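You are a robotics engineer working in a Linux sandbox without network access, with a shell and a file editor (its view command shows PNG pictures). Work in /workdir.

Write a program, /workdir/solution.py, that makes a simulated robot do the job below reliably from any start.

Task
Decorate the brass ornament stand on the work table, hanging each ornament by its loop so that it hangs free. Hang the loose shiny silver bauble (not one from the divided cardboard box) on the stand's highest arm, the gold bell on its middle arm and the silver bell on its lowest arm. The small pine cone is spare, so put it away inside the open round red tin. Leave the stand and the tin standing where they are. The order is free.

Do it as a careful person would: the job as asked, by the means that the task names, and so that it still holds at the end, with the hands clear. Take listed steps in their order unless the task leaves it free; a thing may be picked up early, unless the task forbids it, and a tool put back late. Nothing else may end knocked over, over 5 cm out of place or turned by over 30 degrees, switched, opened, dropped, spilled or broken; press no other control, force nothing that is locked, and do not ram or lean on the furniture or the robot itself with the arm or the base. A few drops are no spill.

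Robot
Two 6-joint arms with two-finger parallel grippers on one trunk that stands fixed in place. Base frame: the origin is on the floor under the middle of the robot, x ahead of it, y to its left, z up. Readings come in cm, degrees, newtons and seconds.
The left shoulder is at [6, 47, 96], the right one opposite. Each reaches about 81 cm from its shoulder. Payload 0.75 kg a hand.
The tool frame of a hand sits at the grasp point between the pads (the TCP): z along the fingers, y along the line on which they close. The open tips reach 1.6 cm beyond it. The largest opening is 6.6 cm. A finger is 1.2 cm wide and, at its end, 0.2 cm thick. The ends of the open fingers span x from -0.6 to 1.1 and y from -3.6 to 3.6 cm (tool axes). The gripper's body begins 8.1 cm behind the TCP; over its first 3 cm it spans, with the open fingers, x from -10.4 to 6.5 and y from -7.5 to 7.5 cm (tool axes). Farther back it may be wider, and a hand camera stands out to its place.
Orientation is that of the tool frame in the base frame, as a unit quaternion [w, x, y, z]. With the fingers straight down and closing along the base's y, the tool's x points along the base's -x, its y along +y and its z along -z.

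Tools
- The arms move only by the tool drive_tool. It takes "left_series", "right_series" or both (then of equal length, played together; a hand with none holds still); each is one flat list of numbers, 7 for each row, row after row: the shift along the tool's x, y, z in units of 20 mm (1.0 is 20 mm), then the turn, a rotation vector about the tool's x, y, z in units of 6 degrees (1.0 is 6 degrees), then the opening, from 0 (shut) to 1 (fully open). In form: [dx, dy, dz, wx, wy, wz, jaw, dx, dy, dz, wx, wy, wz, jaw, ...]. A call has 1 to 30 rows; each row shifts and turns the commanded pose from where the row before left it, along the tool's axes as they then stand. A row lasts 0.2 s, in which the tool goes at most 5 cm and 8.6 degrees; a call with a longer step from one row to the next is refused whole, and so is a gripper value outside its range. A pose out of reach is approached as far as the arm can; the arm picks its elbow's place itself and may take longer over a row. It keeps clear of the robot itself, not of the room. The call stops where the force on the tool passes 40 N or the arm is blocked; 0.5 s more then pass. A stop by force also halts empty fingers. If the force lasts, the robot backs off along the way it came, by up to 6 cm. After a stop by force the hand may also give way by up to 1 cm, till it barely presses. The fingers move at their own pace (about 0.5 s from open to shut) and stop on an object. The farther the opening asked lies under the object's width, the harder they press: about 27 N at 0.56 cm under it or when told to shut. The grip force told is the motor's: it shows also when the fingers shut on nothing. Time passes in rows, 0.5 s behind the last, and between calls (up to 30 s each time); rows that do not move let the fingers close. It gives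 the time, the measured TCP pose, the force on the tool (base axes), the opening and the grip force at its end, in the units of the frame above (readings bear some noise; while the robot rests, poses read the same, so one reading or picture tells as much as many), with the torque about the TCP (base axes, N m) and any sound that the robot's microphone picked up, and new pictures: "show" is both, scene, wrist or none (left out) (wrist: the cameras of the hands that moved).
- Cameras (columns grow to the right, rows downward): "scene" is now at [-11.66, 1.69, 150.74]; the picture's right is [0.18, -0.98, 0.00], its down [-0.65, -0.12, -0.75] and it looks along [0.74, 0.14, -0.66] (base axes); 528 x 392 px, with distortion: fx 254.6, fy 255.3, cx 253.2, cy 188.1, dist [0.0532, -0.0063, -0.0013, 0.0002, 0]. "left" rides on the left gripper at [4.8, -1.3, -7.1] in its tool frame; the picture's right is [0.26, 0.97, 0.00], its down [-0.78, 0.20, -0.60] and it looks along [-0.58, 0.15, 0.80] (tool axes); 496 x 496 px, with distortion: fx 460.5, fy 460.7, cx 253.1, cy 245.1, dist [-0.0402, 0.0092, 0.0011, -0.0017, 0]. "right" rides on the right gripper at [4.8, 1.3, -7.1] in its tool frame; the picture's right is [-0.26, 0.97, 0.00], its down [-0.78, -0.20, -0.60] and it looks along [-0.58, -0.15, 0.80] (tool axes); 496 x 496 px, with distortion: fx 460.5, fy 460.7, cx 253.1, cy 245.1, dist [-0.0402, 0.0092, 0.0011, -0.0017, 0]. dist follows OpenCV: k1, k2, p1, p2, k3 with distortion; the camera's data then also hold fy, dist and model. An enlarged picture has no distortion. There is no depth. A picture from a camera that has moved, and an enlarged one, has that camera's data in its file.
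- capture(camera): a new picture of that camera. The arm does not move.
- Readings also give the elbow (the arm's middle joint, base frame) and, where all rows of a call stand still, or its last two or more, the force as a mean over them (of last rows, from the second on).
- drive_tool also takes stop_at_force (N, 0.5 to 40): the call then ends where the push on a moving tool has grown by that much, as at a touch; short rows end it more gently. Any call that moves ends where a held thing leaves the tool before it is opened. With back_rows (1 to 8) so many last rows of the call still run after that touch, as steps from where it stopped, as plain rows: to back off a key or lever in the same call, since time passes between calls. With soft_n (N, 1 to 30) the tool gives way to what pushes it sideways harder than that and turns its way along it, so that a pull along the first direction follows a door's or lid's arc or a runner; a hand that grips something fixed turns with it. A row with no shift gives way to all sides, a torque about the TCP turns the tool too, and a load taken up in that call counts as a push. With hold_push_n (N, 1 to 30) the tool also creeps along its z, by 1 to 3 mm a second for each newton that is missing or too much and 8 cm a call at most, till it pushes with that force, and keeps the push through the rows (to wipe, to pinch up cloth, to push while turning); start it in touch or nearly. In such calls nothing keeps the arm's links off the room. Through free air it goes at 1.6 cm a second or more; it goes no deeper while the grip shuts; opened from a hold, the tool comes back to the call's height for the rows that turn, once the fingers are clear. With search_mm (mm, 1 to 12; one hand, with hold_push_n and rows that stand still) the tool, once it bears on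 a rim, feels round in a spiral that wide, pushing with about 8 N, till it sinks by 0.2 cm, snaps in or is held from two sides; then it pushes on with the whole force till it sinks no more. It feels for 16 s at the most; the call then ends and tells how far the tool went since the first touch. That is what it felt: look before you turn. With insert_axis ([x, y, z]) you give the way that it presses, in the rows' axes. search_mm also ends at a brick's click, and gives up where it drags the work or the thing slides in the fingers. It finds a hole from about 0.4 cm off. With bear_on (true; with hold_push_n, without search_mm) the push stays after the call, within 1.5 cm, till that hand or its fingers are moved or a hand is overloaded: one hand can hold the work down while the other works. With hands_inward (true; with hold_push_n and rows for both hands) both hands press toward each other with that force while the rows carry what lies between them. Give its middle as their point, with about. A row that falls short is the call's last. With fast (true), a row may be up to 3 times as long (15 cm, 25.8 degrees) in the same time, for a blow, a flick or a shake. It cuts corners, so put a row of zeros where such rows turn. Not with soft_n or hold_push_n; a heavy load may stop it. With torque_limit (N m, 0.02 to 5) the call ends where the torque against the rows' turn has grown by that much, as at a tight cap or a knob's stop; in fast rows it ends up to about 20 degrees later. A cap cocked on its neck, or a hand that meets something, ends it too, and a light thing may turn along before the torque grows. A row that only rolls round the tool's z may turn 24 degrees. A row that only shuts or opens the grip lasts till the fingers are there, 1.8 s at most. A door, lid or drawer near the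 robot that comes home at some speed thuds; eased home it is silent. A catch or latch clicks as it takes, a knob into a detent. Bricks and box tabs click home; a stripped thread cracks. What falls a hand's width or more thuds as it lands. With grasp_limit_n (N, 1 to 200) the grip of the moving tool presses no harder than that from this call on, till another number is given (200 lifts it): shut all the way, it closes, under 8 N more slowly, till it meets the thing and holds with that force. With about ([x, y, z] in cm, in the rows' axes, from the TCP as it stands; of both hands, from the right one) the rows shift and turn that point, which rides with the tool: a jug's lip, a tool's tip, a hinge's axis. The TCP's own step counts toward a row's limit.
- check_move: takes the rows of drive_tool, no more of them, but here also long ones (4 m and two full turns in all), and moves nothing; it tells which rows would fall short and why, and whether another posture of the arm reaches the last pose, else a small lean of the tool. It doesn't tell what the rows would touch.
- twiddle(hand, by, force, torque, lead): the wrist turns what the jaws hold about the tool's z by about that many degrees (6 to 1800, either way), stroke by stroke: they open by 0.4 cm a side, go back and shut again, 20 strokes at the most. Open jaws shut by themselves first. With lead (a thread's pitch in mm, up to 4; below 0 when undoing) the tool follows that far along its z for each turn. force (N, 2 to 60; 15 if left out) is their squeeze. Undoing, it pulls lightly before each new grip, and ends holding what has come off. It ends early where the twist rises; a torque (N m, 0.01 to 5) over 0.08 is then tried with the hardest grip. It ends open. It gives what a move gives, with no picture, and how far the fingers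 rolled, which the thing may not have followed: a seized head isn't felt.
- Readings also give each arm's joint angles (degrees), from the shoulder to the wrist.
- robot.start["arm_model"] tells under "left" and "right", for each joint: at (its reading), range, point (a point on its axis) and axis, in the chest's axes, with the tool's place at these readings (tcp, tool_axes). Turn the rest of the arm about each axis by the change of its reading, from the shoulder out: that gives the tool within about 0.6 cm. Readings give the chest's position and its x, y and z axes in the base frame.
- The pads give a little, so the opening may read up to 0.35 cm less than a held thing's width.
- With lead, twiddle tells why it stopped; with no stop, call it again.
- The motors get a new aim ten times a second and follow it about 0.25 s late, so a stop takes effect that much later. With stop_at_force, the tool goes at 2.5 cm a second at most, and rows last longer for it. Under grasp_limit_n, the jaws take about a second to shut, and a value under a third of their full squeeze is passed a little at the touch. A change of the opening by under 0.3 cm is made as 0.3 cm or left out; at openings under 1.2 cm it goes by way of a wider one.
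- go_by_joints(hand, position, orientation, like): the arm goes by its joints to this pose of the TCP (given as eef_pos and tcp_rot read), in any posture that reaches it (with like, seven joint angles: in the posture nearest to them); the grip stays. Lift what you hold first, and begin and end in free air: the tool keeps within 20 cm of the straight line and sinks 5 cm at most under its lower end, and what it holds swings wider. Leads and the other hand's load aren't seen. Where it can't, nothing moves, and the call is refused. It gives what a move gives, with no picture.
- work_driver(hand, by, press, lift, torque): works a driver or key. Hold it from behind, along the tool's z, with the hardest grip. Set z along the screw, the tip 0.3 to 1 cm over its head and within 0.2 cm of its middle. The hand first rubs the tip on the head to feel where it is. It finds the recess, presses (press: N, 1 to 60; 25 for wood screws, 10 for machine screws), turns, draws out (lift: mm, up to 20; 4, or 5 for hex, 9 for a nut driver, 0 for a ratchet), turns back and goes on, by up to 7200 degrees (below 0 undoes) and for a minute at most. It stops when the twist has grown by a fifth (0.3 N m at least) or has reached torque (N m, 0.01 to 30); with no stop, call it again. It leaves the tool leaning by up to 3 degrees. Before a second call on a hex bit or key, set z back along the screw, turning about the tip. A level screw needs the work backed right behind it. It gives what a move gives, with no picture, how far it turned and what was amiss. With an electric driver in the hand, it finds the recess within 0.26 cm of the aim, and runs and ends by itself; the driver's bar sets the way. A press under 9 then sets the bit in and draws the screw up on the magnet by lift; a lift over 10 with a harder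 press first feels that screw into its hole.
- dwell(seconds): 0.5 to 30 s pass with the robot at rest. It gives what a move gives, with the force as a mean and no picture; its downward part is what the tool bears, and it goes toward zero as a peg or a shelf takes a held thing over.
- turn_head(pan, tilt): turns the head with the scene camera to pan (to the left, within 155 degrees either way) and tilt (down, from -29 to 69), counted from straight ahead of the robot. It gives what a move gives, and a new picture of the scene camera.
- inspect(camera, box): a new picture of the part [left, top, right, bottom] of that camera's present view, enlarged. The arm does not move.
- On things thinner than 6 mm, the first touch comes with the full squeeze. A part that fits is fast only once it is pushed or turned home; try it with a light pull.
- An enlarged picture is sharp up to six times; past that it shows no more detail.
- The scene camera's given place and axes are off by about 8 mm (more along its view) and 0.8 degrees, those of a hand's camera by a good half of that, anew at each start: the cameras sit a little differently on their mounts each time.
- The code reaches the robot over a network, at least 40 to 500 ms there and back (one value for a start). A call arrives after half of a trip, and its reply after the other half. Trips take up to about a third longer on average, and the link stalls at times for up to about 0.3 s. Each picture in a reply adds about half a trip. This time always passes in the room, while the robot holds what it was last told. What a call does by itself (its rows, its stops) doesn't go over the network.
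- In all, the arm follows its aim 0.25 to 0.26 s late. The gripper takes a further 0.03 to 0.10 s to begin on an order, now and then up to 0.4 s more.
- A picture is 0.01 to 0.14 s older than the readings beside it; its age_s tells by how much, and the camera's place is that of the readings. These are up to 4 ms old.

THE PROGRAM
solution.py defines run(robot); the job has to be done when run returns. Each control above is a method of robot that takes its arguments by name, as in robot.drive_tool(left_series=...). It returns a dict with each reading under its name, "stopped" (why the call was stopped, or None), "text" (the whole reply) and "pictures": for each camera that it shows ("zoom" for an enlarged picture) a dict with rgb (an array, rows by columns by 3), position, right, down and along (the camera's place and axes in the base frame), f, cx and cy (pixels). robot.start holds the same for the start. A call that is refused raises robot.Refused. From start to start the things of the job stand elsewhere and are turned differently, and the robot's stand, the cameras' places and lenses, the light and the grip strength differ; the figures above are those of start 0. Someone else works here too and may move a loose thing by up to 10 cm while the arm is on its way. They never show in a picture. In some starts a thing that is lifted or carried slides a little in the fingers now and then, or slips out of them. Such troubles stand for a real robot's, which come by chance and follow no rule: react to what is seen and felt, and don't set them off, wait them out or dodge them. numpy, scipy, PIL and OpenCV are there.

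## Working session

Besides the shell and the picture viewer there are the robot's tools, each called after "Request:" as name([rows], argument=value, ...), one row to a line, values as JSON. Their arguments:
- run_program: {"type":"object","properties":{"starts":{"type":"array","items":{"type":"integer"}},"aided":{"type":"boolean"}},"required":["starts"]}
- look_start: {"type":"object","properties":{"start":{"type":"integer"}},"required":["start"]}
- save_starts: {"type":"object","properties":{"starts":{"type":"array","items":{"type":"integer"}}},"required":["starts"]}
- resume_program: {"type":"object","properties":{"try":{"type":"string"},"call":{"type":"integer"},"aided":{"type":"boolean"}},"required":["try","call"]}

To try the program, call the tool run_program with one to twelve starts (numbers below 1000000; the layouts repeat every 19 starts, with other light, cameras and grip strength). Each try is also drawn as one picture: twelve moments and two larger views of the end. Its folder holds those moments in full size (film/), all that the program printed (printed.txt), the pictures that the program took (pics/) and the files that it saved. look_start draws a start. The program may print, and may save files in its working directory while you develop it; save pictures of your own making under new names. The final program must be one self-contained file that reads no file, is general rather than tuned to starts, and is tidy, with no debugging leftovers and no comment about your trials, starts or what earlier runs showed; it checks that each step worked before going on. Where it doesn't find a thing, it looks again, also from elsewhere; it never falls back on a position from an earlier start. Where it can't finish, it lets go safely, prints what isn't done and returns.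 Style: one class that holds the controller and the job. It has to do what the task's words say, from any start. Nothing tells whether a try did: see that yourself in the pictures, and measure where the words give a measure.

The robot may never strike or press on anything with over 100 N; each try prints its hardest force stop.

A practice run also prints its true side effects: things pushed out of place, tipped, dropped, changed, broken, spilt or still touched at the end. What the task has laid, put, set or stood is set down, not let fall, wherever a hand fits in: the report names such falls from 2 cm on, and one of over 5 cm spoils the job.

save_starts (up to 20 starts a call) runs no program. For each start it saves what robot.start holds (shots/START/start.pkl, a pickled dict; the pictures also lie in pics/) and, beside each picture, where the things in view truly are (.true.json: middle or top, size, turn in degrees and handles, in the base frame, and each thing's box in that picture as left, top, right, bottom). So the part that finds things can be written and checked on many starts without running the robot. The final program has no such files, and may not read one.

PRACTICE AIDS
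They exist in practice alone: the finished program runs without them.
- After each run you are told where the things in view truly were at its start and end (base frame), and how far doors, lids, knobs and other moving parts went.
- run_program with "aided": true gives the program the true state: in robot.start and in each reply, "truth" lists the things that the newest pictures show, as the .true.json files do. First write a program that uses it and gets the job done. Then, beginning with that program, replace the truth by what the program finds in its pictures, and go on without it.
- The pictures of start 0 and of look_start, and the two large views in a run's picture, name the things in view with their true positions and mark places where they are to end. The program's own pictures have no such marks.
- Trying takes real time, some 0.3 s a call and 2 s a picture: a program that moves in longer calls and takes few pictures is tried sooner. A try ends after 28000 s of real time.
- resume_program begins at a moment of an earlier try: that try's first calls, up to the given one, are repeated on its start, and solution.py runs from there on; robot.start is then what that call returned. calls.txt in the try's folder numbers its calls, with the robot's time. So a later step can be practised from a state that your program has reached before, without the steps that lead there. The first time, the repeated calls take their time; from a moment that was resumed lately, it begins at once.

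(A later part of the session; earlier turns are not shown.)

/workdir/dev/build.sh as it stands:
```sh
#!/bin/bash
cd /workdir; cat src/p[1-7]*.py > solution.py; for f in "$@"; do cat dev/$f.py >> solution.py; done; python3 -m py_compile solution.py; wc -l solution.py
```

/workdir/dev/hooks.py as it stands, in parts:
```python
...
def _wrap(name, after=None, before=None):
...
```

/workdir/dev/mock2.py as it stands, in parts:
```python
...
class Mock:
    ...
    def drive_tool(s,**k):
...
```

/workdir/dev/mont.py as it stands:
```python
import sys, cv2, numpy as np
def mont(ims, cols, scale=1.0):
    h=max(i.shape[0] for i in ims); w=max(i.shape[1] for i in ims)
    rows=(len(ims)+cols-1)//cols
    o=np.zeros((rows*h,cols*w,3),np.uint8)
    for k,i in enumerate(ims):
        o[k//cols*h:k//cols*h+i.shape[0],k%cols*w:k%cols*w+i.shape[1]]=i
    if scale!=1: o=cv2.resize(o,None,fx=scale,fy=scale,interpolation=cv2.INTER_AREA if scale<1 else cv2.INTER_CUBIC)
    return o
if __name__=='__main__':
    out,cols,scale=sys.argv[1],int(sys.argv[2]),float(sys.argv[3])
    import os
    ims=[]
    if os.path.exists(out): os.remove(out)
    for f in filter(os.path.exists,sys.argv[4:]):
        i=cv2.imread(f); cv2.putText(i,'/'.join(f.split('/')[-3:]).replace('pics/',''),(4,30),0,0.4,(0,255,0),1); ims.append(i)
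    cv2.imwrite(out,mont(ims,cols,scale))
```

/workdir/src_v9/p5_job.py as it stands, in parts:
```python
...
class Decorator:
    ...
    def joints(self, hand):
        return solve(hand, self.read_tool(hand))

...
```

View /workdir/v/a.png

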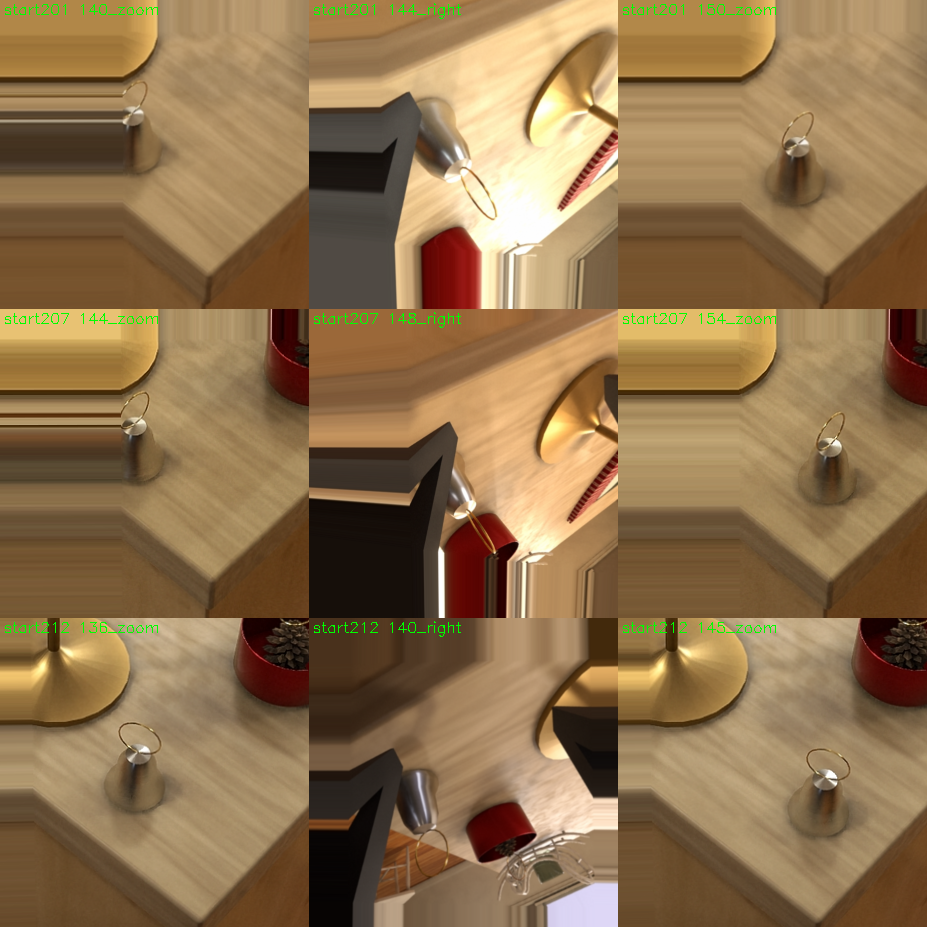

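Request:
run_program(starts=[1013,2750,5381,9004,17777,40321,88123,123456,314159,500007,765432,999331], aided=false)

```text
start 1013: the program ran to its end; ended at 521 s after 188 calls; force stops 0; side effects: none; picture: runs/026_start1013/film.png
truly, at the start (base frame, cm): shiny silver bauble middle [65.8, 17.7, 78.1], turned 135.0 degrees; top arm of the stand top [45.3, 0.0, 109.2], turned -135.0 degrees; gold bell ornament middle [54.4, 9.2, 80.6], turned 135.0 degrees; middle arm of the stand top [52.6, 1.6, 102.2], turned 160.0 degrees; silver bell ornament middle [35.4, -9.9, 80.6], turned 135.0 degrees; low arm of the stand top [43.6, -7.3, 96.2], turned -70.0 degrees; pine cone ornament middle [30.5, -19.0, 81.0], turned -37.0 degrees; round tin middle [43.1, -26.0, 78.7], turned -7.0 degrees; brass ornament stand middle [49.0, -3.7, 95.2], turned -45.0 degrees
truly, at the end (base frame, cm): shiny silver bauble middle [44.2, 1.1, 104.2], turned 59.0 degrees; top arm of the stand top [45.3, -0.1, 109.2], turned -135.0 degrees; gold bell ornament middle [52.9, 2.2, 98.0], turned 151.0 degrees; middle arm of the stand top [52.7, 1.5, 102.2], turned 160.0 degrees; silver bell ornament middle [43.4, -7.5, 92.0], turned 114.0 degrees; low arm of the stand top [43.6, -7.4, 96.2], turned -70.0 degrees; pine cone ornament middle [42.5, -25.5, 81.4], turned -45.0 degrees; round tin middle [42.8, -26.1, 78.7], turned -6.0 degrees
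truly, parts that move: right back drawer slides from 0 (shut) to 320 (open) mm: 0 at the start, 0 to 0 on the way, 0 at the end
gold bell: the left arm stopped: stopped in row 7 (left hand): the held thing left the tool; the commanded pose is now the measured one

start 2750: the program ran to its end; ended at 1060 s after 341 calls; force stops 11, the hardest at 40 N; side effects: bell on the floor; bell was dropped, not set down; picture: runs/026_start2750/film.png
truly, at the start (base frame, cm): shiny silver bauble middle [76.4, 28.3, 78.1], turned 135.0 degrees; top arm of the stand top [55.9, 10.6, 109.2], turned -135.0 degrees; gold bell ornament middle [67.7, 19.9, 80.6], turned -134.0 degrees; middle arm of the stand top [63.2, 12.2, 102.2], turned 160.0 degrees; silver bell ornament middle [46.0, 0.7, 80.6], turned 135.0 degrees; low arm of the stand top [54.2, 3.3, 96.2], turned -70.0 degrees; pine cone ornament middle [52.0, -7.6, 81.0], turned -83.0 degrees; round tin middle [60.0, -19.7, 78.7], turned -138.0 degrees
truly, at the end (base frame, cm): shiny silver bauble middle [78.7, 10.5, 78.3], turned -23.0 degrees; top arm of the stand top [55.9, 10.6, 109.2], turned -135.0 degrees; middle arm of the stand top [63.3, 12.2, 102.2], turned 160.0 degrees; silver bell ornament middle [53.9, 3.2, 92.0], turned 129.0 degrees; low arm of the stand top [54.2, 3.3, 96.2], turned -70.0 degrees; pine cone ornament middle [59.8, -19.4, 81.4], turned -102.0 degrees; round tin middle [60.0, -19.7, 78.7], turned -138.0 degrees
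truly, parts that move: right back drawer slides from 0 (shut) to 320 (open) mm: 0 at the start, 0 to 0 on the way, 0 at the end
gold bell: its place is out of reach with this grip
gold bell: the left arm stopped: stopped in row 5 (left hand): the force on the tool passed its limit at 40 N (the readings are from after the stop); the commanded pose is now the measured one
left hand: the left arm stopped: stopped in row 4 (left hand): the force on the tool passed its limit at 40 N (the readings are from after the stop); the commanded pose is now the measured one
left hand: the left arm stopped: stopped in row 3 (left hand): the force on the tool passed its limit at 40 N (the readings are from after the stop); the commanded pose is now the measured one
gold bell: the left arm stopped: stopped in row 3 (left hand): the force on the tool passed its limit at 40 N (the readings are from after the stop); the commanded pose is now the measured one
left hand: the left arm stopped: stopped in row 5 (left hand): the force on the tool passed its limit at 40 N (the readings are from after the stop); the commanded pose is now the measured one
left hand: the left arm stopped: stopped in row 5 (left hand): the force on the tool passed its limit at 40 N (the readings are from after the stop); the commanded pose is now the measured one
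left hand: the left arm stopped: stopped in row 8 (left hand): the held thing left the tool; the commanded pose is now the measured one
silver bauble: no grasp leads to its place
silver bauble: no grasp leads to its place
silver bauble: no grasp leads to its place
silver bauble: no grasp leads to its place
silver bauble: no grasp leads to its place
silver bauble: no grasp leads to its place
silver bauble: no grasp leads to its place
silver bauble: no grasp leads to its place
silver bauble: no grasp leads to its place
silver bauble: no grasp leads to its place
silver bauble: no grasp leads to its place
silver bauble: no grasp leads to its place
Not done: the gold bell is not seen on the middle arm.
Not done: the silver bauble is not seen on the highest arm.

start 5381: the program ran to its end; ended at 406 s after 152 calls; force stops 0; side effects: none; picture: runs/026_start5381/film.png
truly, at the start (base frame, cm): shiny silver bauble middle [72.9, 24.8, 78.1], turned 135.0 degrees; top arm of the stand top [52.3, 7.1, 109.2], turned -135.0 degrees; gold bell ornament middle [64.7, 15.9, 80.6], turned -50.0 degrees; middle arm of the stand top [59.7, 8.7, 102.2], turned 160.0 degrees; silver bell ornament middle [44.1, -6.2, 80.6], turned 169.0 degrees; low arm of the stand top [50.7, -0.3, 96.2], turned -70.0 degrees; pine cone ornament middle [40.3, -13.4, 81.0], turned 135.0 degrees; round tin middle [51.3, -21.0, 78.7], turned 50.0 degrees
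truly, at the end (base frame, cm): shiny silver bauble middle [51.7, 7.8, 104.3], turned 64.0 degrees; top arm of the stand top [52.3, 7.1, 109.2], turned -135.0 degrees; gold bell ornament middle [59.8, 9.1, 98.0], turned -38.0 degrees; middle arm of the stand top [59.7, 8.7, 102.2], turned 160.0 degrees; silver bell ornament middle [50.7, -0.3, 92.0], turned 121.0 degrees; low arm of the stand top [50.7, -0.3, 96.2], turned -70.0 degrees; pine cone ornament middle [51.2, -20.9, 81.4], turned 116.0 degrees; round tin middle [51.3, -21.0, 78.7], turned 50.0 degrees
truly, parts that move: right back drawer slides from 0 (shut) to 320 (open) mm: 0 at the start, 0 to 0 on the way, 0 at the end

start 9004: the program ran to its end; ended at 610 s after 173 calls; force stops 0; side effects: none; picture: runs/026_start9004/film.png
truly, at the start (base frame, cm): shiny silver bauble middle [76.4, 28.3, 78.1], turned 135.0 degrees; top arm of the stand top [55.9, 10.6, 109.2], turned -135.0 degrees; gold bell ornament middle [66.0, 21.5, 80.6], turned 141.0 degrees; middle arm of the stand top [63.2, 12.2, 102.2], turned 160.0 degrees; silver bell ornament middle [46.0, 0.7, 80.6], turned 135.0 degrees; low arm of the stand top [54.2, 3.3, 96.2], turned -70.0 degrees; pine cone ornament middle [41.6, -8.4, 81.0], turned 123.0 degrees; round tin middle [57.2, -17.7, 78.7], turned -33.0 degrees
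truly, at the end (base frame, cm): shiny silver bauble middle [55.4, 11.0, 104.2], turned 56.0 degrees; top arm of the stand top [55.9, 10.6, 109.2], turned -135.0 degrees; gold bell ornament middle [63.3, 12.6, 98.0], turned 140.0 degrees; middle arm of the stand top [63.2, 12.2, 102.2], turned 160.0 degrees; silver bell ornament middle [53.9, 3.4, 92.3], turned 140.0 degrees; low arm of the stand top [54.2, 3.3, 96.2], turned -70.0 degrees; pine cone ornament middle [57.2, -17.7, 81.4], turned 76.0 degrees; round tin middle [57.2, -17.7, 78.7], turned -33.0 degrees
truly, parts that move: right back drawer slides from 0 (shut) to 320 (open) mm: 0 at the start, 0 to 0 on the way, 0 at the end

start 17777: the program ran to its end; ended at 411 s after 149 calls; force stops 0; side effects: none; picture: runs/026_start17777/film.png
truly, at the start (base frame, cm): shiny silver bauble middle [72.9, 24.8, 78.1], turned 135.0 degrees; top arm of the stand top [52.3, 7.1, 109.2], turned -135.0 degrees; gold bell ornament middle [61.5, 16.3, 80.6], turned 135.0 degrees; middle arm of the stand top [59.7, 8.7, 102.2], turned 160.0 degrees; silver bell ornament middle [41.9, -3.5, 80.6], turned 27.0 degrees; low arm of the stand top [50.7, -0.3, 96.2], turned -70.0 degrees; pine cone ornament middle [39.2, -12.0, 81.0], turned 54.0 degrees; round tin middle [59.8, -26.1, 78.7], turned 26.0 degrees
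truly, at the end (base frame, cm): shiny silver bauble middle [51.7, 7.7, 104.2], turned 42.0 degrees; top arm of the stand top [52.3, 7.1, 109.2], turned -135.0 degrees; gold bell ornament middle [60.0, 9.6, 98.0], turned 133.0 degrees; middle arm of the stand top [59.7, 8.7, 102.2], turned 160.0 degrees; silver bell ornament middle [50.1, -0.5, 92.0], turned 82.0 degrees; low arm of the stand top [50.7, -0.3, 96.2], turned -70.0 degrees; pine cone ornament middle [60.0, -26.3, 81.4], turned 8.0 degrees; round tin middle [59.8, -26.1, 78.7], turned 26.0 degrees
truly, parts that move: right back drawer slides from 0 (shut) to 320 (open) mm: 0 at the start, 0 to 0 on the way, 0 at the end

start 40321: the program ran to its end; ended at 439 s after 149 calls; force stops 0; side effects: none; picture: runs/026_start40321/film.png
truly, at the start (base frame, cm): shiny silver bauble middle [69.3, 21.3, 78.1], turned 135.0 degrees; top arm of the stand top [48.8, 3.5, 109.2], turned -135.0 degrees; gold bell ornament middle [58.0, 12.7, 80.6], turned 135.0 degrees; middle arm of the stand top [56.1, 5.2, 102.2], turned 160.0 degrees; silver bell ornament middle [39.2, -8.4, 80.6], turned -116.0 degrees; low arm of the stand top [47.2, -3.8, 96.2], turned -70.0 degrees; pine cone ornament middle [35.9, -17.0, 81.0], turned -51.0 degrees; round tin middle [53.3, -24.6, 78.7], turned -95.0 degrees; brass ornament stand middle [52.5, -0.2, 95.2], turned -45.0 degrees
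truly, at the end (base frame, cm): shiny silver bauble middle [48.2, 4.2, 104.2], turned 33.0 degrees; top arm of the stand top [48.8, 3.5, 109.2], turned -135.0 degrees; gold bell ornament middle [56.5, 6.1, 98.0], turned 126.0 degrees; middle arm of the stand top [56.1, 5.2, 102.2], turned 160.0 degrees; silver bell ornament middle [46.8, -3.8, 92.1], turned -73.0 degrees; low arm of the stand top [47.2, -3.8, 96.2], turned -70.0 degrees; pine cone ornament middle [53.1, -24.4, 81.4], turned -79.0 degrees; round tin middle [53.3, -24.6, 78.7], turned -95.0 degrees
truly, parts that move: right back drawer slides from 0 (shut) to 320 (open) mm: 0 at the start, 0 to 0 on the way, 0 at the end

start 88123: the program ran to its end; ended at 437 s after 152 calls; force stops 0; side effects: none; picture: runs/026_start88123/film.png
truly, at the start (base frame, cm): shiny silver bauble middle [76.4, 28.3, 78.1], turned 135.0 degrees; top arm of the stand top [55.9, 10.6, 109.2], turned -135.0 degrees; gold bell ornament middle [69.2, 18.5, 80.6], turned 126.0 degrees; middle arm of the stand top [63.2, 12.2, 102.2], turned 160.0 degrees; silver bell ornament middle [46.0, 0.7, 80.6], turned 135.0 degrees; low arm of the stand top [54.2, 3.3, 96.2], turned -70.0 degrees; pine cone ornament middle [48.5, -7.6, 81.0], turned -40.0 degrees; round tin middle [68.0, -15.4, 78.7], turned 118.0 degrees
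truly, at the end (base frame, cm): shiny silver bauble middle [55.6, 10.9, 104.3], turned 17.0 degrees; top arm of the stand top [55.9, 10.6, 109.2], turned -135.0 degrees; gold bell ornament middle [63.3, 12.4, 98.0], turned 139.0 degrees; middle arm of the stand top [63.2, 12.2, 102.2], turned 160.0 degrees; silver bell ornament middle [54.0, 3.2, 92.0], turned 117.0 degrees; low arm of the stand top [54.2, 3.3, 96.2], turned -70.0 degrees; pine cone ornament middle [67.8, -15.6, 81.4], turned -75.0 degrees; round tin middle [68.0, -15.4, 78.7], turned 119.0 degrees
truly, parts that move: right back drawer slides from 0 (shut) to 320 (open) mm: 0 at the start, 0 to 0 on the way, 0 at the end

start 123456: the program ran to its end; ended at 552 s after 200 calls; force stops 0; side effects: none; picture: runs/026_start123456/film.png
truly, at the start (base frame, cm): shiny silver bauble middle [65.8, 17.7, 78.1], turned 135.0 degrees; top arm of the stand top [45.3, 0.0, 109.2], turned -135.0 degrees; gold bell ornament middle [54.4, 9.2, 80.6], turned 135.0 degrees; middle arm of the stand top [52.6, 1.6, 102.2], turned 160.0 degrees; silver bell ornament middle [35.4, -9.9, 80.6], turned 135.0 degrees; low arm of the stand top [43.6, -7.3, 96.2], turned -70.0 degrees; pine cone ornament middle [34.6, -19.4, 81.0], turned 35.0 degrees; round tin middle [51.6, -29.3, 78.7], turned -87.0 degrees; brass ornament stand middle [49.0, -3.7, 95.2], turned -45.0 degrees
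truly, at the end (base frame, cm): shiny silver bauble middle [44.8, 0.5, 104.2], turned 45.0 degrees; top arm of the stand top [45.3, 0.0, 109.2], turned -135.0 degrees; gold bell ornament middle [53.0, 2.8, 98.0], turned -17.0 degrees; middle arm of the stand top [52.6, 1.6, 102.2], turned 160.0 degrees; silver bell ornament middle [43.2, -7.5, 92.0], turned 119.0 degrees; low arm of the stand top [43.6, -7.3, 96.2], turned -70.0 degrees; pine cone ornament middle [51.2, -28.9, 81.4], turned 1.0 degrees; round tin middle [51.6, -29.3, 78.7], turned -87.0 degrees
truly, parts that move: right back drawer slides from 0 (shut) to 320 (open) mm: 0 at the start, 0 to 0 on the way, 0 at the end
gold bell: the left arm stopped: stopped in row 12 (left hand): the held thing left the tool; the commanded pose is now the measured one

start 314159: the program ran to its end; ended at 448 s after 146 calls; force stops 0; side effects: none; picture: runs/026_start314159/film.png
truly, at the start (base frame, cm): shiny silver bauble middle [65.8, 17.7, 78.1], turned 135.0 degrees; top arm of the stand top [45.3, 0.0, 109.2], turned -135.0 degrees; gold bell ornament middle [54.4, 9.2, 80.6], turned 135.0 degrees; silver bell ornament middle [35.4, -9.9, 80.6], turned 135.0 degrees; low arm of the stand top [43.6, -7.3, 96.2], turned -70.0 degrees; pine cone ornament middle [34.6, -19.4, 81.0], turned 35.0 degrees; round tin middle [51.6, -29.3, 78.7], turned -87.0 degrees; brass ornament stand middle [49.0, -3.7, 95.2], turned -45.0 degrees
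truly, at the end (base frame, cm): shiny silver bauble middle [44.6, 0.6, 104.2], turned 46.0 degrees; top arm of the stand top [45.3, 0.0, 109.2], turned -135.0 degrees; gold bell ornament middle [52.8, 2.3, 98.0], turned 131.0 degrees; middle arm of the stand top [52.6, 1.6, 102.2], turned 160.0 degrees; silver bell ornament middle [43.1, -7.5, 92.0], turned 117.0 degrees; low arm of the stand top [43.6, -7.3, 96.2], turned -70.0 degrees; pine cone ornament middle [51.5, -29.1, 81.4], turned 20.0 degrees; round tin middle [51.6, -29.3, 78.7], turned -87.0 degrees
truly, parts that move: right back drawer slides from 0 (shut) to 320 (open) mm: 0 at the start, 0 to 0 on the way, 0 at the end

start 500007: the program ran to its end; ended at 556 s after 199 calls; force stops 0; side effects: none; picture: runs/026_start500007/film.png
truly, at the start (base frame, cm): shiny silver bauble middle [69.3, 21.3, 78.1], turned 135.0 degrees; top arm of the stand top [48.8, 3.5, 109.2], turned -135.0 degrees; gold bell ornament middle [58.0, 12.7, 80.6], turned 135.0 degrees; middle arm of the stand top [56.1, 5.2, 102.2], turned 160.0 degrees; silver bell ornament middle [39.2, -8.4, 80.6], turned -116.0 degrees; low arm of the stand top [47.2, -3.8, 96.2], turned -70.0 degrees; pine cone ornament middle [35.9, -17.0, 81.0], turned -51.0 degrees; round tin middle [53.3, -24.6, 78.7], turned -95.0 degrees
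truly, at the end (base frame, cm): shiny silver bauble middle [48.1, 4.2, 104.2], turned 56.0 degrees; top arm of the stand top [48.8, 3.5, 109.2], turned -135.0 degrees; gold bell ornament middle [56.5, 6.3, 98.0], turned -13.0 degrees; middle arm of the stand top [56.1, 5.2, 102.2], turned 160.0 degrees; silver bell ornament middle [46.9, -3.7, 92.2], turned -80.0 degrees; low arm of the stand top [47.2, -3.8, 96.2], turned -70.0 degrees; pine cone ornament middle [53.0, -24.3, 81.4], turned -58.0 degrees; round tin middle [53.3, -24.6, 78.7], turned -95.0 degrees
truly, parts that move: right back drawer slides from 0 (shut) to 320 (open) mm: 0 at the start, 0 to 0 on the way, 0 at the end
gold bell: the left arm stopped: stopped in row 8 (left hand): the held thing left the tool; the commanded pose is now the measured one
gold bell: the left arm stopped: stopped in row 8 (left hand): the held thing left the tool; the commanded pose is now the measured one

start 765432: the program ran to its end; ended at 431 s after 156 calls; force stops 0; side effects: none; picture: runs/026_start765432/film.png
truly, at the start (base frame, cm): shiny silver bauble middle [76.4, 28.3, 78.1], turned 135.0 degrees; top arm of the stand top [55.9, 10.6, 109.2], turned -135.0 degrees; gold bell ornament middle [66.0, 21.5, 80.6], turned 141.0 degrees; middle arm of the stand top [63.2, 12.2, 102.2], turned 160.0 degrees; silver bell ornament middle [46.0, 0.7, 80.6], turned 135.0 degrees; low arm of the stand top [54.2, 3.3, 96.2], turned -70.0 degrees; pine cone ornament middle [41.6, -8.4, 81.0], turned 123.0 degrees; round tin middle [57.2, -17.7, 78.7], turned -33.0 degrees
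truly, at the end (base frame, cm): shiny silver bauble middle [55.6, 10.9, 104.2], turned 36.0 degrees; top arm of the stand top [55.9, 10.6, 109.2], turned -135.0 degrees; gold bell ornament middle [63.3, 12.7, 98.0], turned 146.0 degrees; middle arm of the stand top [63.2, 12.2, 102.2], turned 160.0 degrees; silver bell ornament middle [52.9, 2.8, 92.0], turned 124.0 degrees; low arm of the stand top [54.2, 3.3, 96.2], turned -70.0 degrees; pine cone ornament middle [57.1, -17.7, 81.4], turned 77.0 degrees; round tin middle [57.2, -17.7, 78.7], turned -33.0 degrees
truly, parts that move: right back drawer slides from 0 (shut) to 320 (open) mm: 0 at the start, 0 to 0 on the way, 0 at the end

start 999331: the program ran to its end; ended at 449 s after 164 calls; force stops 0; side effects: none; picture: runs/026_start999331/film.png
truly, at the start (base frame, cm): shiny silver bauble middle [76.4, 28.3, 78.1], turned 135.0 degrees; top arm of the stand top [55.9, 10.6, 109.2], turned -135.0 degrees; gold bell ornament middle [65.1, 19.8, 80.6], turned 135.0 degrees; middle arm of the stand top [63.2, 12.2, 102.2], turned 160.0 degrees; silver bell ornament middle [45.8, -1.1, 80.6], turned -170.0 degrees; low arm of the stand top [54.2, 3.3, 96.2], turned -70.0 degrees; pine cone ornament middle [42.0, -9.1, 81.0], turned -30.0 degrees; round tin middle [65.1, -22.3, 78.7], turned 35.0 degrees
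truly, at the end (base frame, cm): shiny silver bauble middle [55.2, 11.2, 104.2], turned 54.0 degrees; top arm of the stand top [55.9, 10.6, 109.2], turned -135.0 degrees; gold bell ornament middle [63.3, 12.5, 98.0], turned -172.0 degrees; middle arm of the stand top [63.2, 12.2, 102.2], turned 160.0 degrees; silver bell ornament middle [54.0, 3.4, 92.2], turned 120.0 degrees; low arm of the stand top [54.2, 3.3, 96.2], turned -70.0 degrees; pine cone ornament middle [64.8, -22.2, 81.4], turned -45.0 degrees; round tin middle [65.1, -22.3, 78.7], turned 35.0 degrees
truly, parts that move: right back drawer slides from 0 (shut) to 320 (open) mm: 0 at the start, 0 to 0 on the way, 0 at the end
```

View /workdir/runs/026_start2750/film.png

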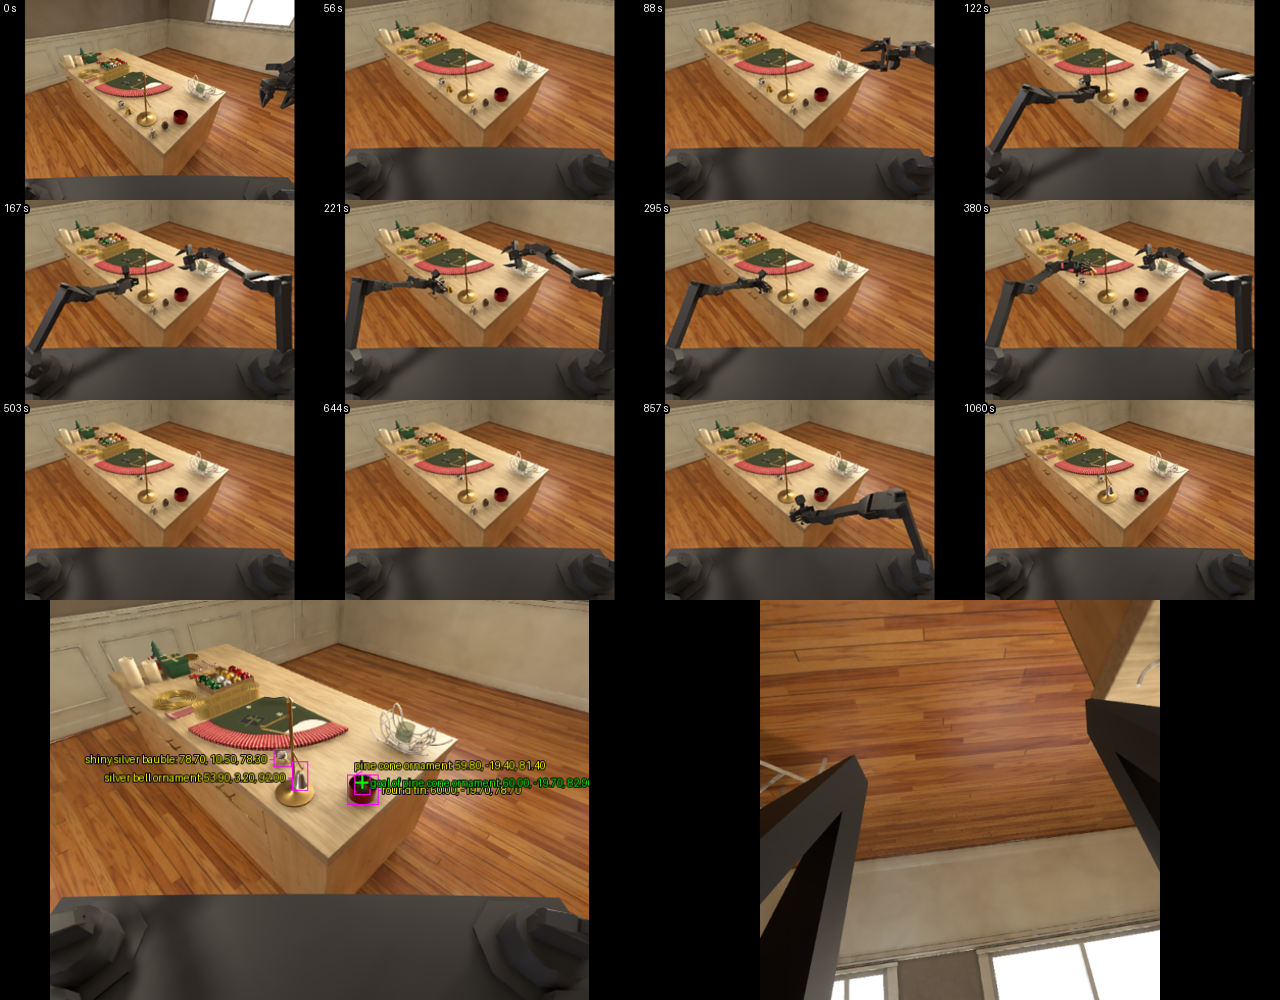

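```bash
cd /workdir; awk '{printf "%s:%s%s ", $1,$2,substr($4,1,1)}' runs/026_start2750/calls.txt | cut -c1-1900; echo; ls runs/026_start2750/pics | grep png | head -70 | tr '\n' ' '; ls runs/026_start2750/film
```

```text
1:1.4g 2:2.7g 3:3.9t 4:4.1i 5:4.2i 6:4.3i 7:4.5i 8:38.9d 9:39.0c 10:44.4d 11:44.4c 12:49.0d 13:49.1c 14:56.3d 15:61.4d 16:61.5c 17:66.6d 18:66.6c 19:74.1d 20:80.5d 21:80.6c 22:87.8d 23:93.0d 24:93.1i 25:93.2i 26:93.4i 27:93.5i 28:105.5d 29:105.6c 30:114.9d 31:121.6d 32:123.2d 33:123.2c 34:125.2d 35:125.2c 36:128.6d 37:131.6d 38:134.6d 39:134.8c 40:142.6d 41:143.9d 42:144.0c 43:149.9d 44:150.0c 45:156.8d 46:156.9c 47:159.5d 48:166.8d 49:168.2d 50:169.6d 51:173.2d 52:176.0d 53:179.8d 54:186.7d 55:193.3d 56:194.9d 57:195.0i 58:195.1i 59:195.3i 60:195.4i 61:207.2d 62:207.3c 63:214.6d 64:221.2d 65:222.8d 66:222.9c 67:224.8d 68:224.9c 69:228.2d 70:231.4d 71:234.0d 72:234.1c 73:239.2d 74:239.3c 75:239.7i 76:245.0d 77:245.1c 78:245.4i 79:248.3d 80:249.9d 81:251.5d 82:253.2d 83:255.0d 84:255.1c 85:255.5i 86:259.7d 87:261.1d 88:262.7d 89:264.1d 90:265.9d 91:267.5d 92:269.3d 93:275.9d 94:277.4d 95:279.2d 96:280.9d 97:282.7d 98:287.5d 99:288.9d 100:290.5d 101:291.9d 102:295.3d 103:296.6d 104:298.0d 105:299.4d 106:302.2d 107:306.0d 108:312.2d 109:313.0g 110:313.1i 111:313.2i 112:313.4i 113:313.5i 114:325.8d 115:325.9c 116:335.9d 117:342.5d 118:344.1d 119:346.3d 120:346.5c 121:348.8d 122:350.4d 123:351.8d 124:351.8c 125:355.0d 126:357.4d 127:360.4d 128:360.6c 129:368.2d 130:371.4d 131:371.4c 132:371.8i 133:380.1d 134:381.3d 135:381.4c 136:381.7i 137:386.6d 138:386.7c 139:387.1i 140:389.8d 141:390.9d 142:392.7d 143:394.5d 144:396.6d 145:403.2d 146:404.8d 147:406.6d 148:408.7d 149:410.5d 150:413.2d 151:417.7d 152:420.7d 153:423.1d 154:424.9d 155:427.1d 156:432.5d 157:433.3g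 158:433.4i 159:433.5i 160:433.6i 161:433.8i 162:467.2d 163:467.3c 164:479.2d 165:484.1d 166:484.1c 167:503.5d 168:508.7d 169:508.9c 170:521.3d 171:526.1d 172:526.2c 173:533.9d 174:539.3d 175:539.4c 176:548.8d 177:553.0d 178:553.1c 179:567.7d 180:603.5d 181:603.6c 182:611.0d 183:611.1i 184:611.3i 185:611.4i 186:611

000_left.png 000_right.png 000_scene.png 003_scene.png 004_zoom.png 005_zoom.png 006_zoom.png 007_zoom.png 010_left.png 013_left.png 015_left.png 020_right.png 023_right.png 028_right.png 033_zoom.png 034_zoom.png 035_zoom.png 036_zoom.png 039_left.png 045_left.png 047_left.png 052_right.png 056_right.png 058_right.png 061_right.png 075_zoom.png 076_zoom.png 077_zoom.png 078_zoom.png 081_left.png 086_left.png 088_left.png 093_right.png 095_right.png 096_zoom.png 098_right.png 099_zoom.png 106_right.png 107_zoom.png 136_zoom.png 137_zoom.png 138_zoom.png 139_zoom.png 141_left.png 147_left.png 151_left.png 156_right.png 159_right.png 160_zoom.png 164_right.png 165_zoom.png 167_right.png 168_zoom.png 189_zoom.png 190_zoom.png 191_zoom.png 192_zoom.png 195_left.png 198_right.png 202_right.png 205_left.png 209_right.png 212_left.png 217_left.png 219_zoom.png 220_zoom.png 221_zoom.png 222_zoom.png 224_left.png 228_right.png 00_0s.png
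01_56s.png
02_88s.png
03_122s.png
04_167s.png
05_221s.png
06_295s.png
07_380s.png
08_503s.png
09_644s.png
10_857s.png
11_1060s.png
```

```bash
cd /workdir && cat > dev/stop.py <<'EOF'
def _stopper(self, *a, **k):
    if self.ncall >= 162: raise KeyError('enough')
_wrap('call', None, _stopper)
def _forces(self, r, b, control, **k):
    if control == 'drive_tool':
        h = 'left' if 'left_series' in k else 'right'
        log('      F', h, np.array(r[h + '_wrist_force']), 'q', np.degrees(self.joints(h)).round(), 'rows', len(k[h + '_series']) // 7)
_wrap('call', _forces)
EOF
dev/build.sh hooks stop
```

```text
1710 solution.py
```

Request:
run_program(starts=[2750], aided=true)

```text
start 2750: the program ran to its end; ended at 426 s after 162 calls; force stops 0; side effects: none; picture: runs/027_start2750/film.png
truly, at the start (base frame, cm): shiny silver bauble middle [76.4, 28.3, 78.1], turned 135.0 degrees; top arm of the stand top [55.9, 10.6, 109.2], turned -135.0 degrees; gold bell ornament middle [67.7, 19.9, 80.6], turned -134.0 degrees; middle arm of the stand top [63.2, 12.2, 102.2], turned 160.0 degrees; silver bell ornament middle [46.0, 0.7, 80.6], turned 135.0 degrees; low arm of the stand top [54.2, 3.3, 96.2], turned -70.0 degrees; pine cone ornament middle [52.0, -7.6, 81.0], turned -83.0 degrees; round tin middle [60.0, -19.7, 78.7], turned -138.0 degrees
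truly, at the end (base frame, cm): shiny silver bauble middle [55.2, 11.2, 104.3], turned 63.0 degrees; top arm of the stand top [55.9, 10.6, 109.2], turned -135.0 degrees; gold bell ornament middle [63.3, 12.4, 98.0], turned -173.0 degrees; middle arm of the stand top [63.2, 12.2, 102.2], turned 160.0 degrees; silver bell ornament middle [52.9, 2.8, 92.0], turned 124.0 degrees; low arm of the stand top [54.2, 3.3, 96.2], turned -70.0 degrees; pine cone ornament middle [59.8, -19.5, 81.4], turned -103.0 degrees; round tin middle [60.0, -19.7, 78.7], turned -138.0 degrees
truly, parts that move: right back drawer slides from 0 (shut) to 320 (open) mm: 0 at the start, 0 to 0 on the way, 0 at the end
```

```bash
cd /workdir && cp dev/solution_tidy_v9.py solution.py; grep -n "handle gold" runs/027_start2750/log.txt | head; sed -n '/handle gold/,/handle silver bauble/p' runs/027_start2750/log.txt | grep -v "learn_from\|follow\|learn right" | cut -c1-230 | head -64; grep "learn left" runs/027_start2750/log.txt | tail -1 | cut -c1-200
```

```text
66: 104.2 c29 handle gold bell
 104.2 c29 handle gold bell
 104.2 c29 plan gold bell left True cost 16.5 | pick head 10 pitch 29 yz 0.00 xz -0.88 | goal head -26 pitch 30 yz 0.00 xz -0.87 tilt 0 yaw 30 hold [ 0.4 -0.3  3.2] q [ 34.  62.  60. -85.  38. 107.] [ 33.  35.  75. -30.  12.  31.]
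 116.9 c30       F left [-10.    5.5   4.1] q [30. 40. 75. -8. 37. 46.] rows 28
 116.9 c31   locate 29 go_and_see BELL share 0.70 wire 0.60 seen 1.00 n 1 at [68.51 20.03 75.78] axis [-0.03 -0.    1.  ]
 116.9 c31 plan gold bell left True cost 16.6 | pick head 11 pitch 28 yz -0.00 xz -0.88 | goal head -26 pitch 30 yz 0.00 xz -0.87 tilt 0 yaw 30 hold [ 0.4 -0.3  3.2] q [ 34.  62.  60. -85.  39. 107.] [ 33.  35.  75. -30.  12.  31.
 126.3 c32       F left [-15.9  11.1   7.2] q [ 38.  51.  77. -89.  42. 117.] rows 27
 133.0 c33       F right [-22.   -8.   -4.5] q [  18.   32.   61.   45.   48. -134.] rows 30
 134.6 c34       F right [-22.5 -10.6  -3.8] q [  20.   35.   60.   48.   45. -142.] rows 5
 134.6 c34   watch right [  2.7  -29.89  30.6 ]
 134.6 c34 pick_up left gold bell
 134.6 c35   locate 30 pick_up BELL share 0.75 wire 0.85 seen 0.81 n 1 d [-0.2 -0.   0.1 -0.4  0.8 -0.4]
 136.8 c36       F left [-18.3  11.2   7.6] q [ 37.  54.  73. -89.  41. 115.] rows 7
 136.8 c37   locate 31 pick_up BELL share 0.76 wire 0.83 seen 0.82 n 1 d [-0.   0.   0.  -0.2  0.4  0.2]
 140.2 c38       F left [-20.   12.6   9.4] q [ 34.  62.  61. -85.  39. 108.] rows 13
 143.2 c39       F left [-13.4   9.5   6.7] q [ 34.  62.  61. -85.  39. 107.] rows 6
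 143.2 c39   jaw left 0 -> 3.47 11.8
 145.8 c40       F left [ 20.9 -13.8 -11. ] q [ 34.  54.  63. -78.  40.  98.] rows 10
 145.8 c40 hang left gold bell
 153.7 c42       F left [-1.9  0.5  3.1] q [18. 32. 67. -3. 25. 12.] rows 30
 156.3 c43       F left [ 5.3 -1.9  5.1] q [26. 33. 71.  0. 26. -1.] rows 10
 156.3 c45   locate 34 measure_grip BELL share 0.63 wire 0.52 seen 0.55 n 2 d [-0.1  0.   0.1  2.   0.2 -1.4]
 156.3 c45   grip True change [-0.01 -0.13 -0.08 -0.01  1.04  2.18] loop in arm [13.24  0.2   0.11]
 159.6 c46       F left [ 2.3 -1.7  4.8] q [26. 33. 71.  1. 25. -0.] rows 6
 161.0 c47       F left [21.  -9.6 -1.7] q [26. 33. 71.  1. 24.  0.] rows 4
 162.4 c48       F left [-11.5   6.8   0.8] q [26. 33. 71.  1. 25.  1.] rows 4
 165.8 c49       F left [-13.1  10.3  -0.7] q [ 32.  35.  68. -11.  26.  15.] rows 14
 165.8 c50   locate 36 measure_grip BELL share 0.71 wire 0.81 seen 0.63 n 1 d [-0.3  0.9 -0.4 -5.2  0.9 -3. ]
 165.8 c50   grip True change [ 0.71  0.95 -0.34  5.55 -1.18 -2.17] loop in arm [8.82 0.68 0.02]
 168.6 c51       F left [-19.   15.   -1.3] q [ 33.  37.  66. -12.  26.  16.] rows 7
 168.6 c51 let_go left gold bell
 171.0 c52       F left [-0.4  0.9 -0.4] q [ 33.  37.  66. -12.  26.  16.] rows 6
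 171.0 c52   jaw left 6.6 -> 6.55 0.1
 174.6 c53       F left [ 18.2 -10.4  -1.7] q [ 33.  24.  80. -13.  25.  18.] rows 15
 180.5 c54       F left [ 3.1 -1.2 -9.3] q [-25. -25.  85.   0.  95.  -0.] rows 25
 187.1 c55       F right [ 9.8 -3.  10.9] q [-24. -23.  84.   1.  94.  -4.] rows 30
 188.7 c56       F right [ 8.5 -6.4 13.1] q [-25. -25.  85.  -0.  95.   0.] rows 5
 188.7 c60   learn scene True offs  mount [ 0.15  0.4  -0.71  0.07 -0.33  0.32] stand [ 61.31   5.69  75.94 134.7 ]
 188.7 c60   locate 38 confirm TIN share 0.79 wire 0.00 seen 1.00 n 1 at [ 60.13 -19.63  76.13] axis [ 0.   -0.01  1.  ]
 188.7 c60   locate 39 find_hanging BELL share 0.74 wire 0.58 seen 0.97 n 1 d [ 1.1  2.1  0.1 -3.4 -3.9 85.7]
 188.7 c60   locate 40 confirm BAUBLE share 0.74 wire 0.62 seen 1.00 n 1 at [75.51 26.87 78.98] axis [ 0.65  0.65 -0.39]
 188.7 c60   locate 41 confirm CONE share 0.77 wire 0.73 seen 1.00 n 1 at [52.44 -7.63 75.99] axis [-0.01 -0.    1.  ]
 188.7 c60   locate 42 confirm BELL share 0.71 wire 0.78 seen 1.00 n 1 at [46.3   0.77 75.98] axis [-0.01 -0.    1.  ]
 188.7 c60 surveyed [('tin', 'err 0.3'), ('gold bell', 'done'), ('silver bauble', 'err 0.1'), ('pine cone', 'err 0.1'), ('silver bell', 'err 0.1')]
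 188.7 c60 handle silver bauble
 420.6 c161   learn left True offs [-0.4  -0.13  0.03  0.89 -0.82  0.19] mount [ 0.19 -0.36  0.23 -0.29  0.14  0.27] stand [ 61.26   5.77  75.94 134.53]
```

```bash
cd /workdir && P=runs/026_start2750/pics; python3 dev/mont.py v/a.png 4 0.75 $P/052_right.png $P/056_right.png $P/058_right.png $P/061_right.png $P/093_right.png $P/095_right.png $P/098_right.png $P/106_right.png $P/156_right.png $P/159_right.png $P/164_right.png $P/167_right.png
```

```text
(no output)
```

View /workdir/v/a.png

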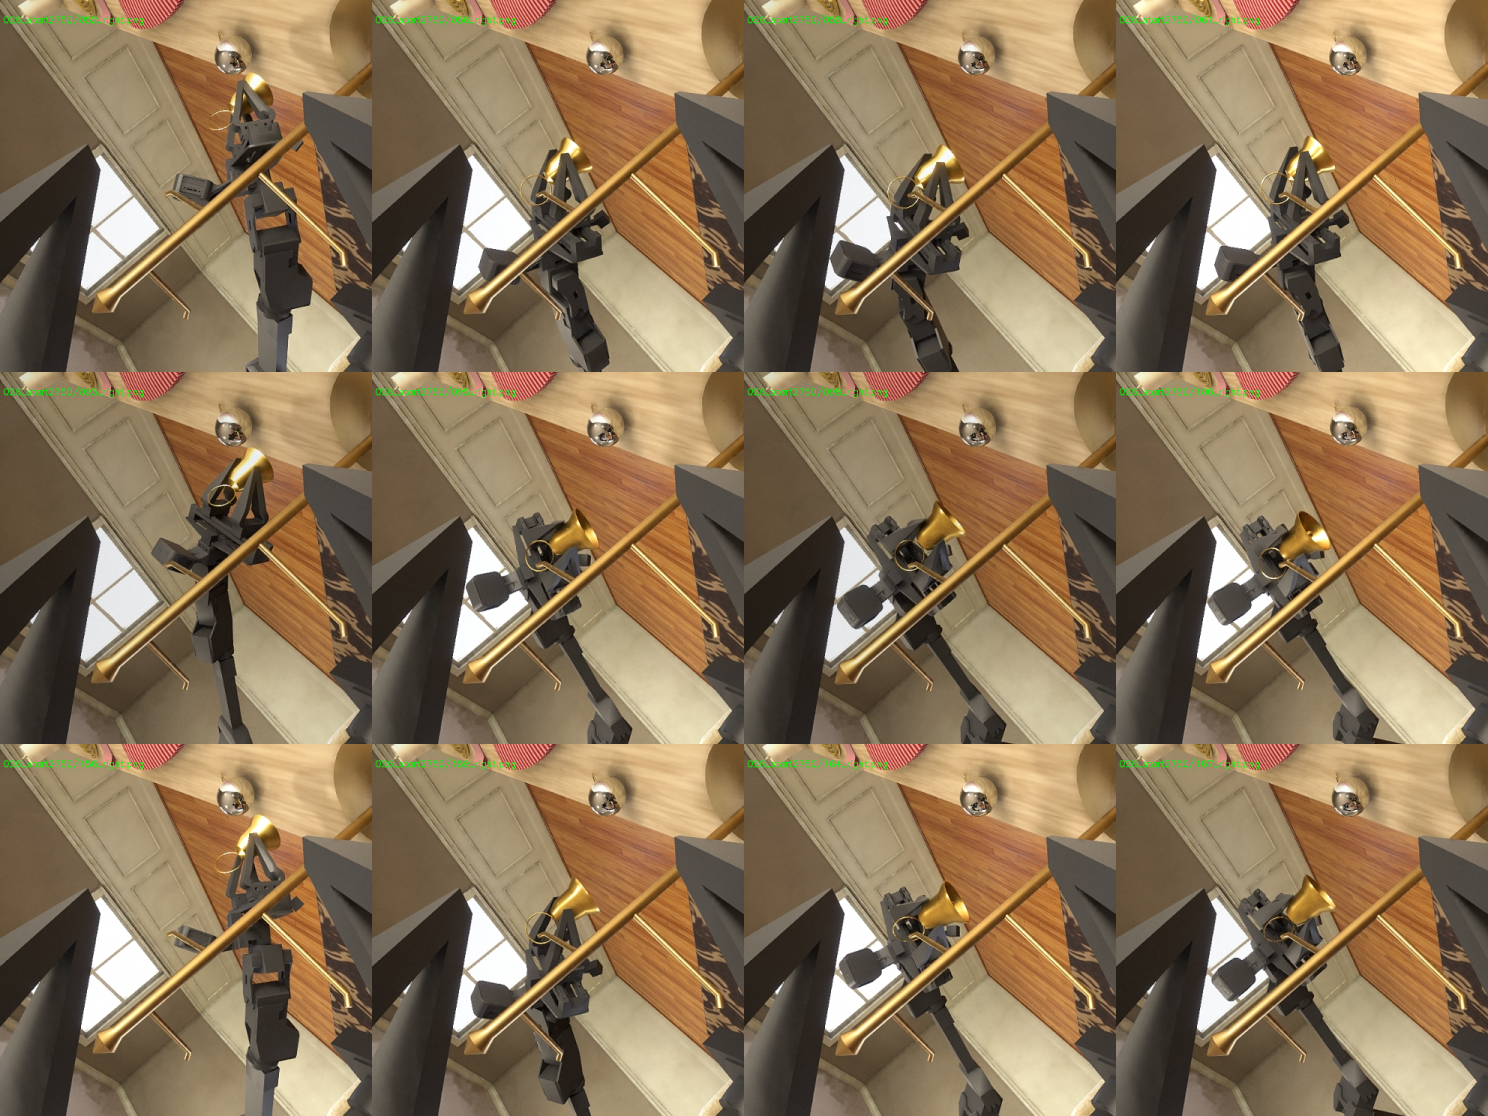

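```bash
cd /workdir && cat > solution.py <<'EOF'
import numpy as np
def show(tag, r):
    t={o['name']:o for o in r.get('truth') or []}
    print(tag, r['left_eef_pos'], r['left_joint angles'], 'F', r['left_wrist_force'], r['stopped'] and r['stopped'][:70], [(n[:9], t[n]['centre'], t[n]['tilt']) for n in ('gold bell ornament',) if n in t])
def run(robot):
    show('start', robot.start)
    show('rest', robot.drive_tool(left_series=[0,0,0,0,0,0,0], show='scene'))
    for d in ([0.15,0,0],[-0.15,0,0],[0,0.15,0],[0,-0.15,0],[0,0,-0.15],[0,0,0.15]):
        show(str(d), robot.drive_tool(left_series=(d+[0,0,0,0])*5))
EOF
```

```text
(no output)
```

Request:
resume_program(try="runs/026_start2750", call=89, aided=true)

```text
start 2750: the program ran to its end; ended at 275 s after 7 calls; force stops 4, the hardest at 40 N; side effects: bell is still touched; picture: runs/028_start2750/film.png
truly, at the start (base frame, cm): shiny silver bauble middle [76.4, 28.3, 78.1], turned 135.0 degrees; top arm of the stand top [55.9, 10.6, 109.2], turned -135.0 degrees; gold bell ornament middle [67.7, 19.9, 80.6], turned -134.0 degrees; middle arm of the stand top [63.2, 12.2, 102.2], turned 160.0 degrees; silver bell ornament middle [46.0, 0.7, 80.6], turned 135.0 degrees; low arm of the stand top [54.2, 3.3, 96.2], turned -70.0 degrees; pine cone ornament middle [52.0, -7.6, 81.0], turned -83.0 degrees; round tin middle [60.0, -19.7, 78.7], turned -138.0 degrees
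truly, at the end (base frame, cm): shiny silver bauble middle [76.4, 28.3, 78.1], turned 135.0 degrees; top arm of the stand top [56.4, 10.9, 109.2], turned -138.0 degrees; gold bell ornament middle [64.8, 16.7, 97.4], turned -174.0 degrees; middle arm of the stand top [63.8, 12.2, 102.2], turned 157.0 degrees; silver bell ornament middle [46.0, 0.7, 80.6], turned 135.0 degrees; low arm of the stand top [54.4, 3.7, 96.2], turned -73.0 degrees; pine cone ornament middle [52.0, -7.6, 81.0], turned -83.0 degrees; round tin middle [60.0, -19.7, 78.7], turned -138.0 degrees; brass ornament stand middle [59.9, 7.1, 95.2], turned -48.0 degrees
truly, parts that move: right back drawer slides from 0 (shut) to 320 (open) mm: 0 at the start, 0 to 0 on the way, 0 at the end
start [64.64, 15.08, 100.07] [12.2, 59.9, 0.0, 33.1, 78.2, 74.4, -75.8] F [-27.2, 4.6, -2.1] stopped in row 5 (left hand): the force on the tool passed its limit a [('gold bell', [64.7, 16.5, 100.6], 30)]
rest [64.66, 15.12, 100.09] [12.1, 59.9, 0.0, 33.1, 78.2, 74.4, -75.7] F [-26.9, 5.8, -3.2] None [('gold bell', [64.7, 16.5, 100.6], 30)]
[0.15, 0, 0] [64.3, 15.4, 97.95] [11.9, 59.6, 0.0, 37.7, 79.2, 74.3, -79.8] F [25.3, -4.2, -0.7] None [('gold bell', [64.4, 16.8, 98.5], 30)]
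[-0.15, 0, 0] [64.7, 15.36, 99.61] [11.9, 59.9, 0.0, 34.3, 78.7, 74.4, -76.5] F [-23.8, 4.7, -4.2] None [('gold bell', [64.7, 16.8, 100.1], 30)]
[0, 0.15, 0] [65.89, 15.24, 100.18] [11.8, 69.4, 0.0, 14.3, 76.3, 76.6, -66.8] F [-10.4, 1.3, 1.5] None [('gold bell', [66.1, 16.6, 100.5], 30)]
[0, -0.15, 0] [64.86, 15.3, 98.07] [11.9, 61.7, 0.0, 33.2, 78.1, 74.5, -76.0] F [-20.7, 4.7, -1.5] stopped in row 5 (left hand): the force on the tool passed its limit a [('gold bell', [64.9, 16.7, 98.6], 30)]
[0, 0, -0.15] [64.79, 16.69, 96.48] [10.6, 61.4, 0.0, 36.4, 78.4, 75.3, -78.0] F [1.3, -1.5, -0.5] stopped in row 5 (left hand): the force on the tool passed its limit a [('gold bell', [64.9, 18.1, 97.0], 30)]
[0, 0, 0.15] [64.72, 15.34, 96.91] [11.9, 62.0, 0.0, 34.4, 78.1, 74.3, -76.7] F [-35.9, 9.1, 0.8] None [('gold bell', [64.8, 16.7, 97.4], 30)]
```

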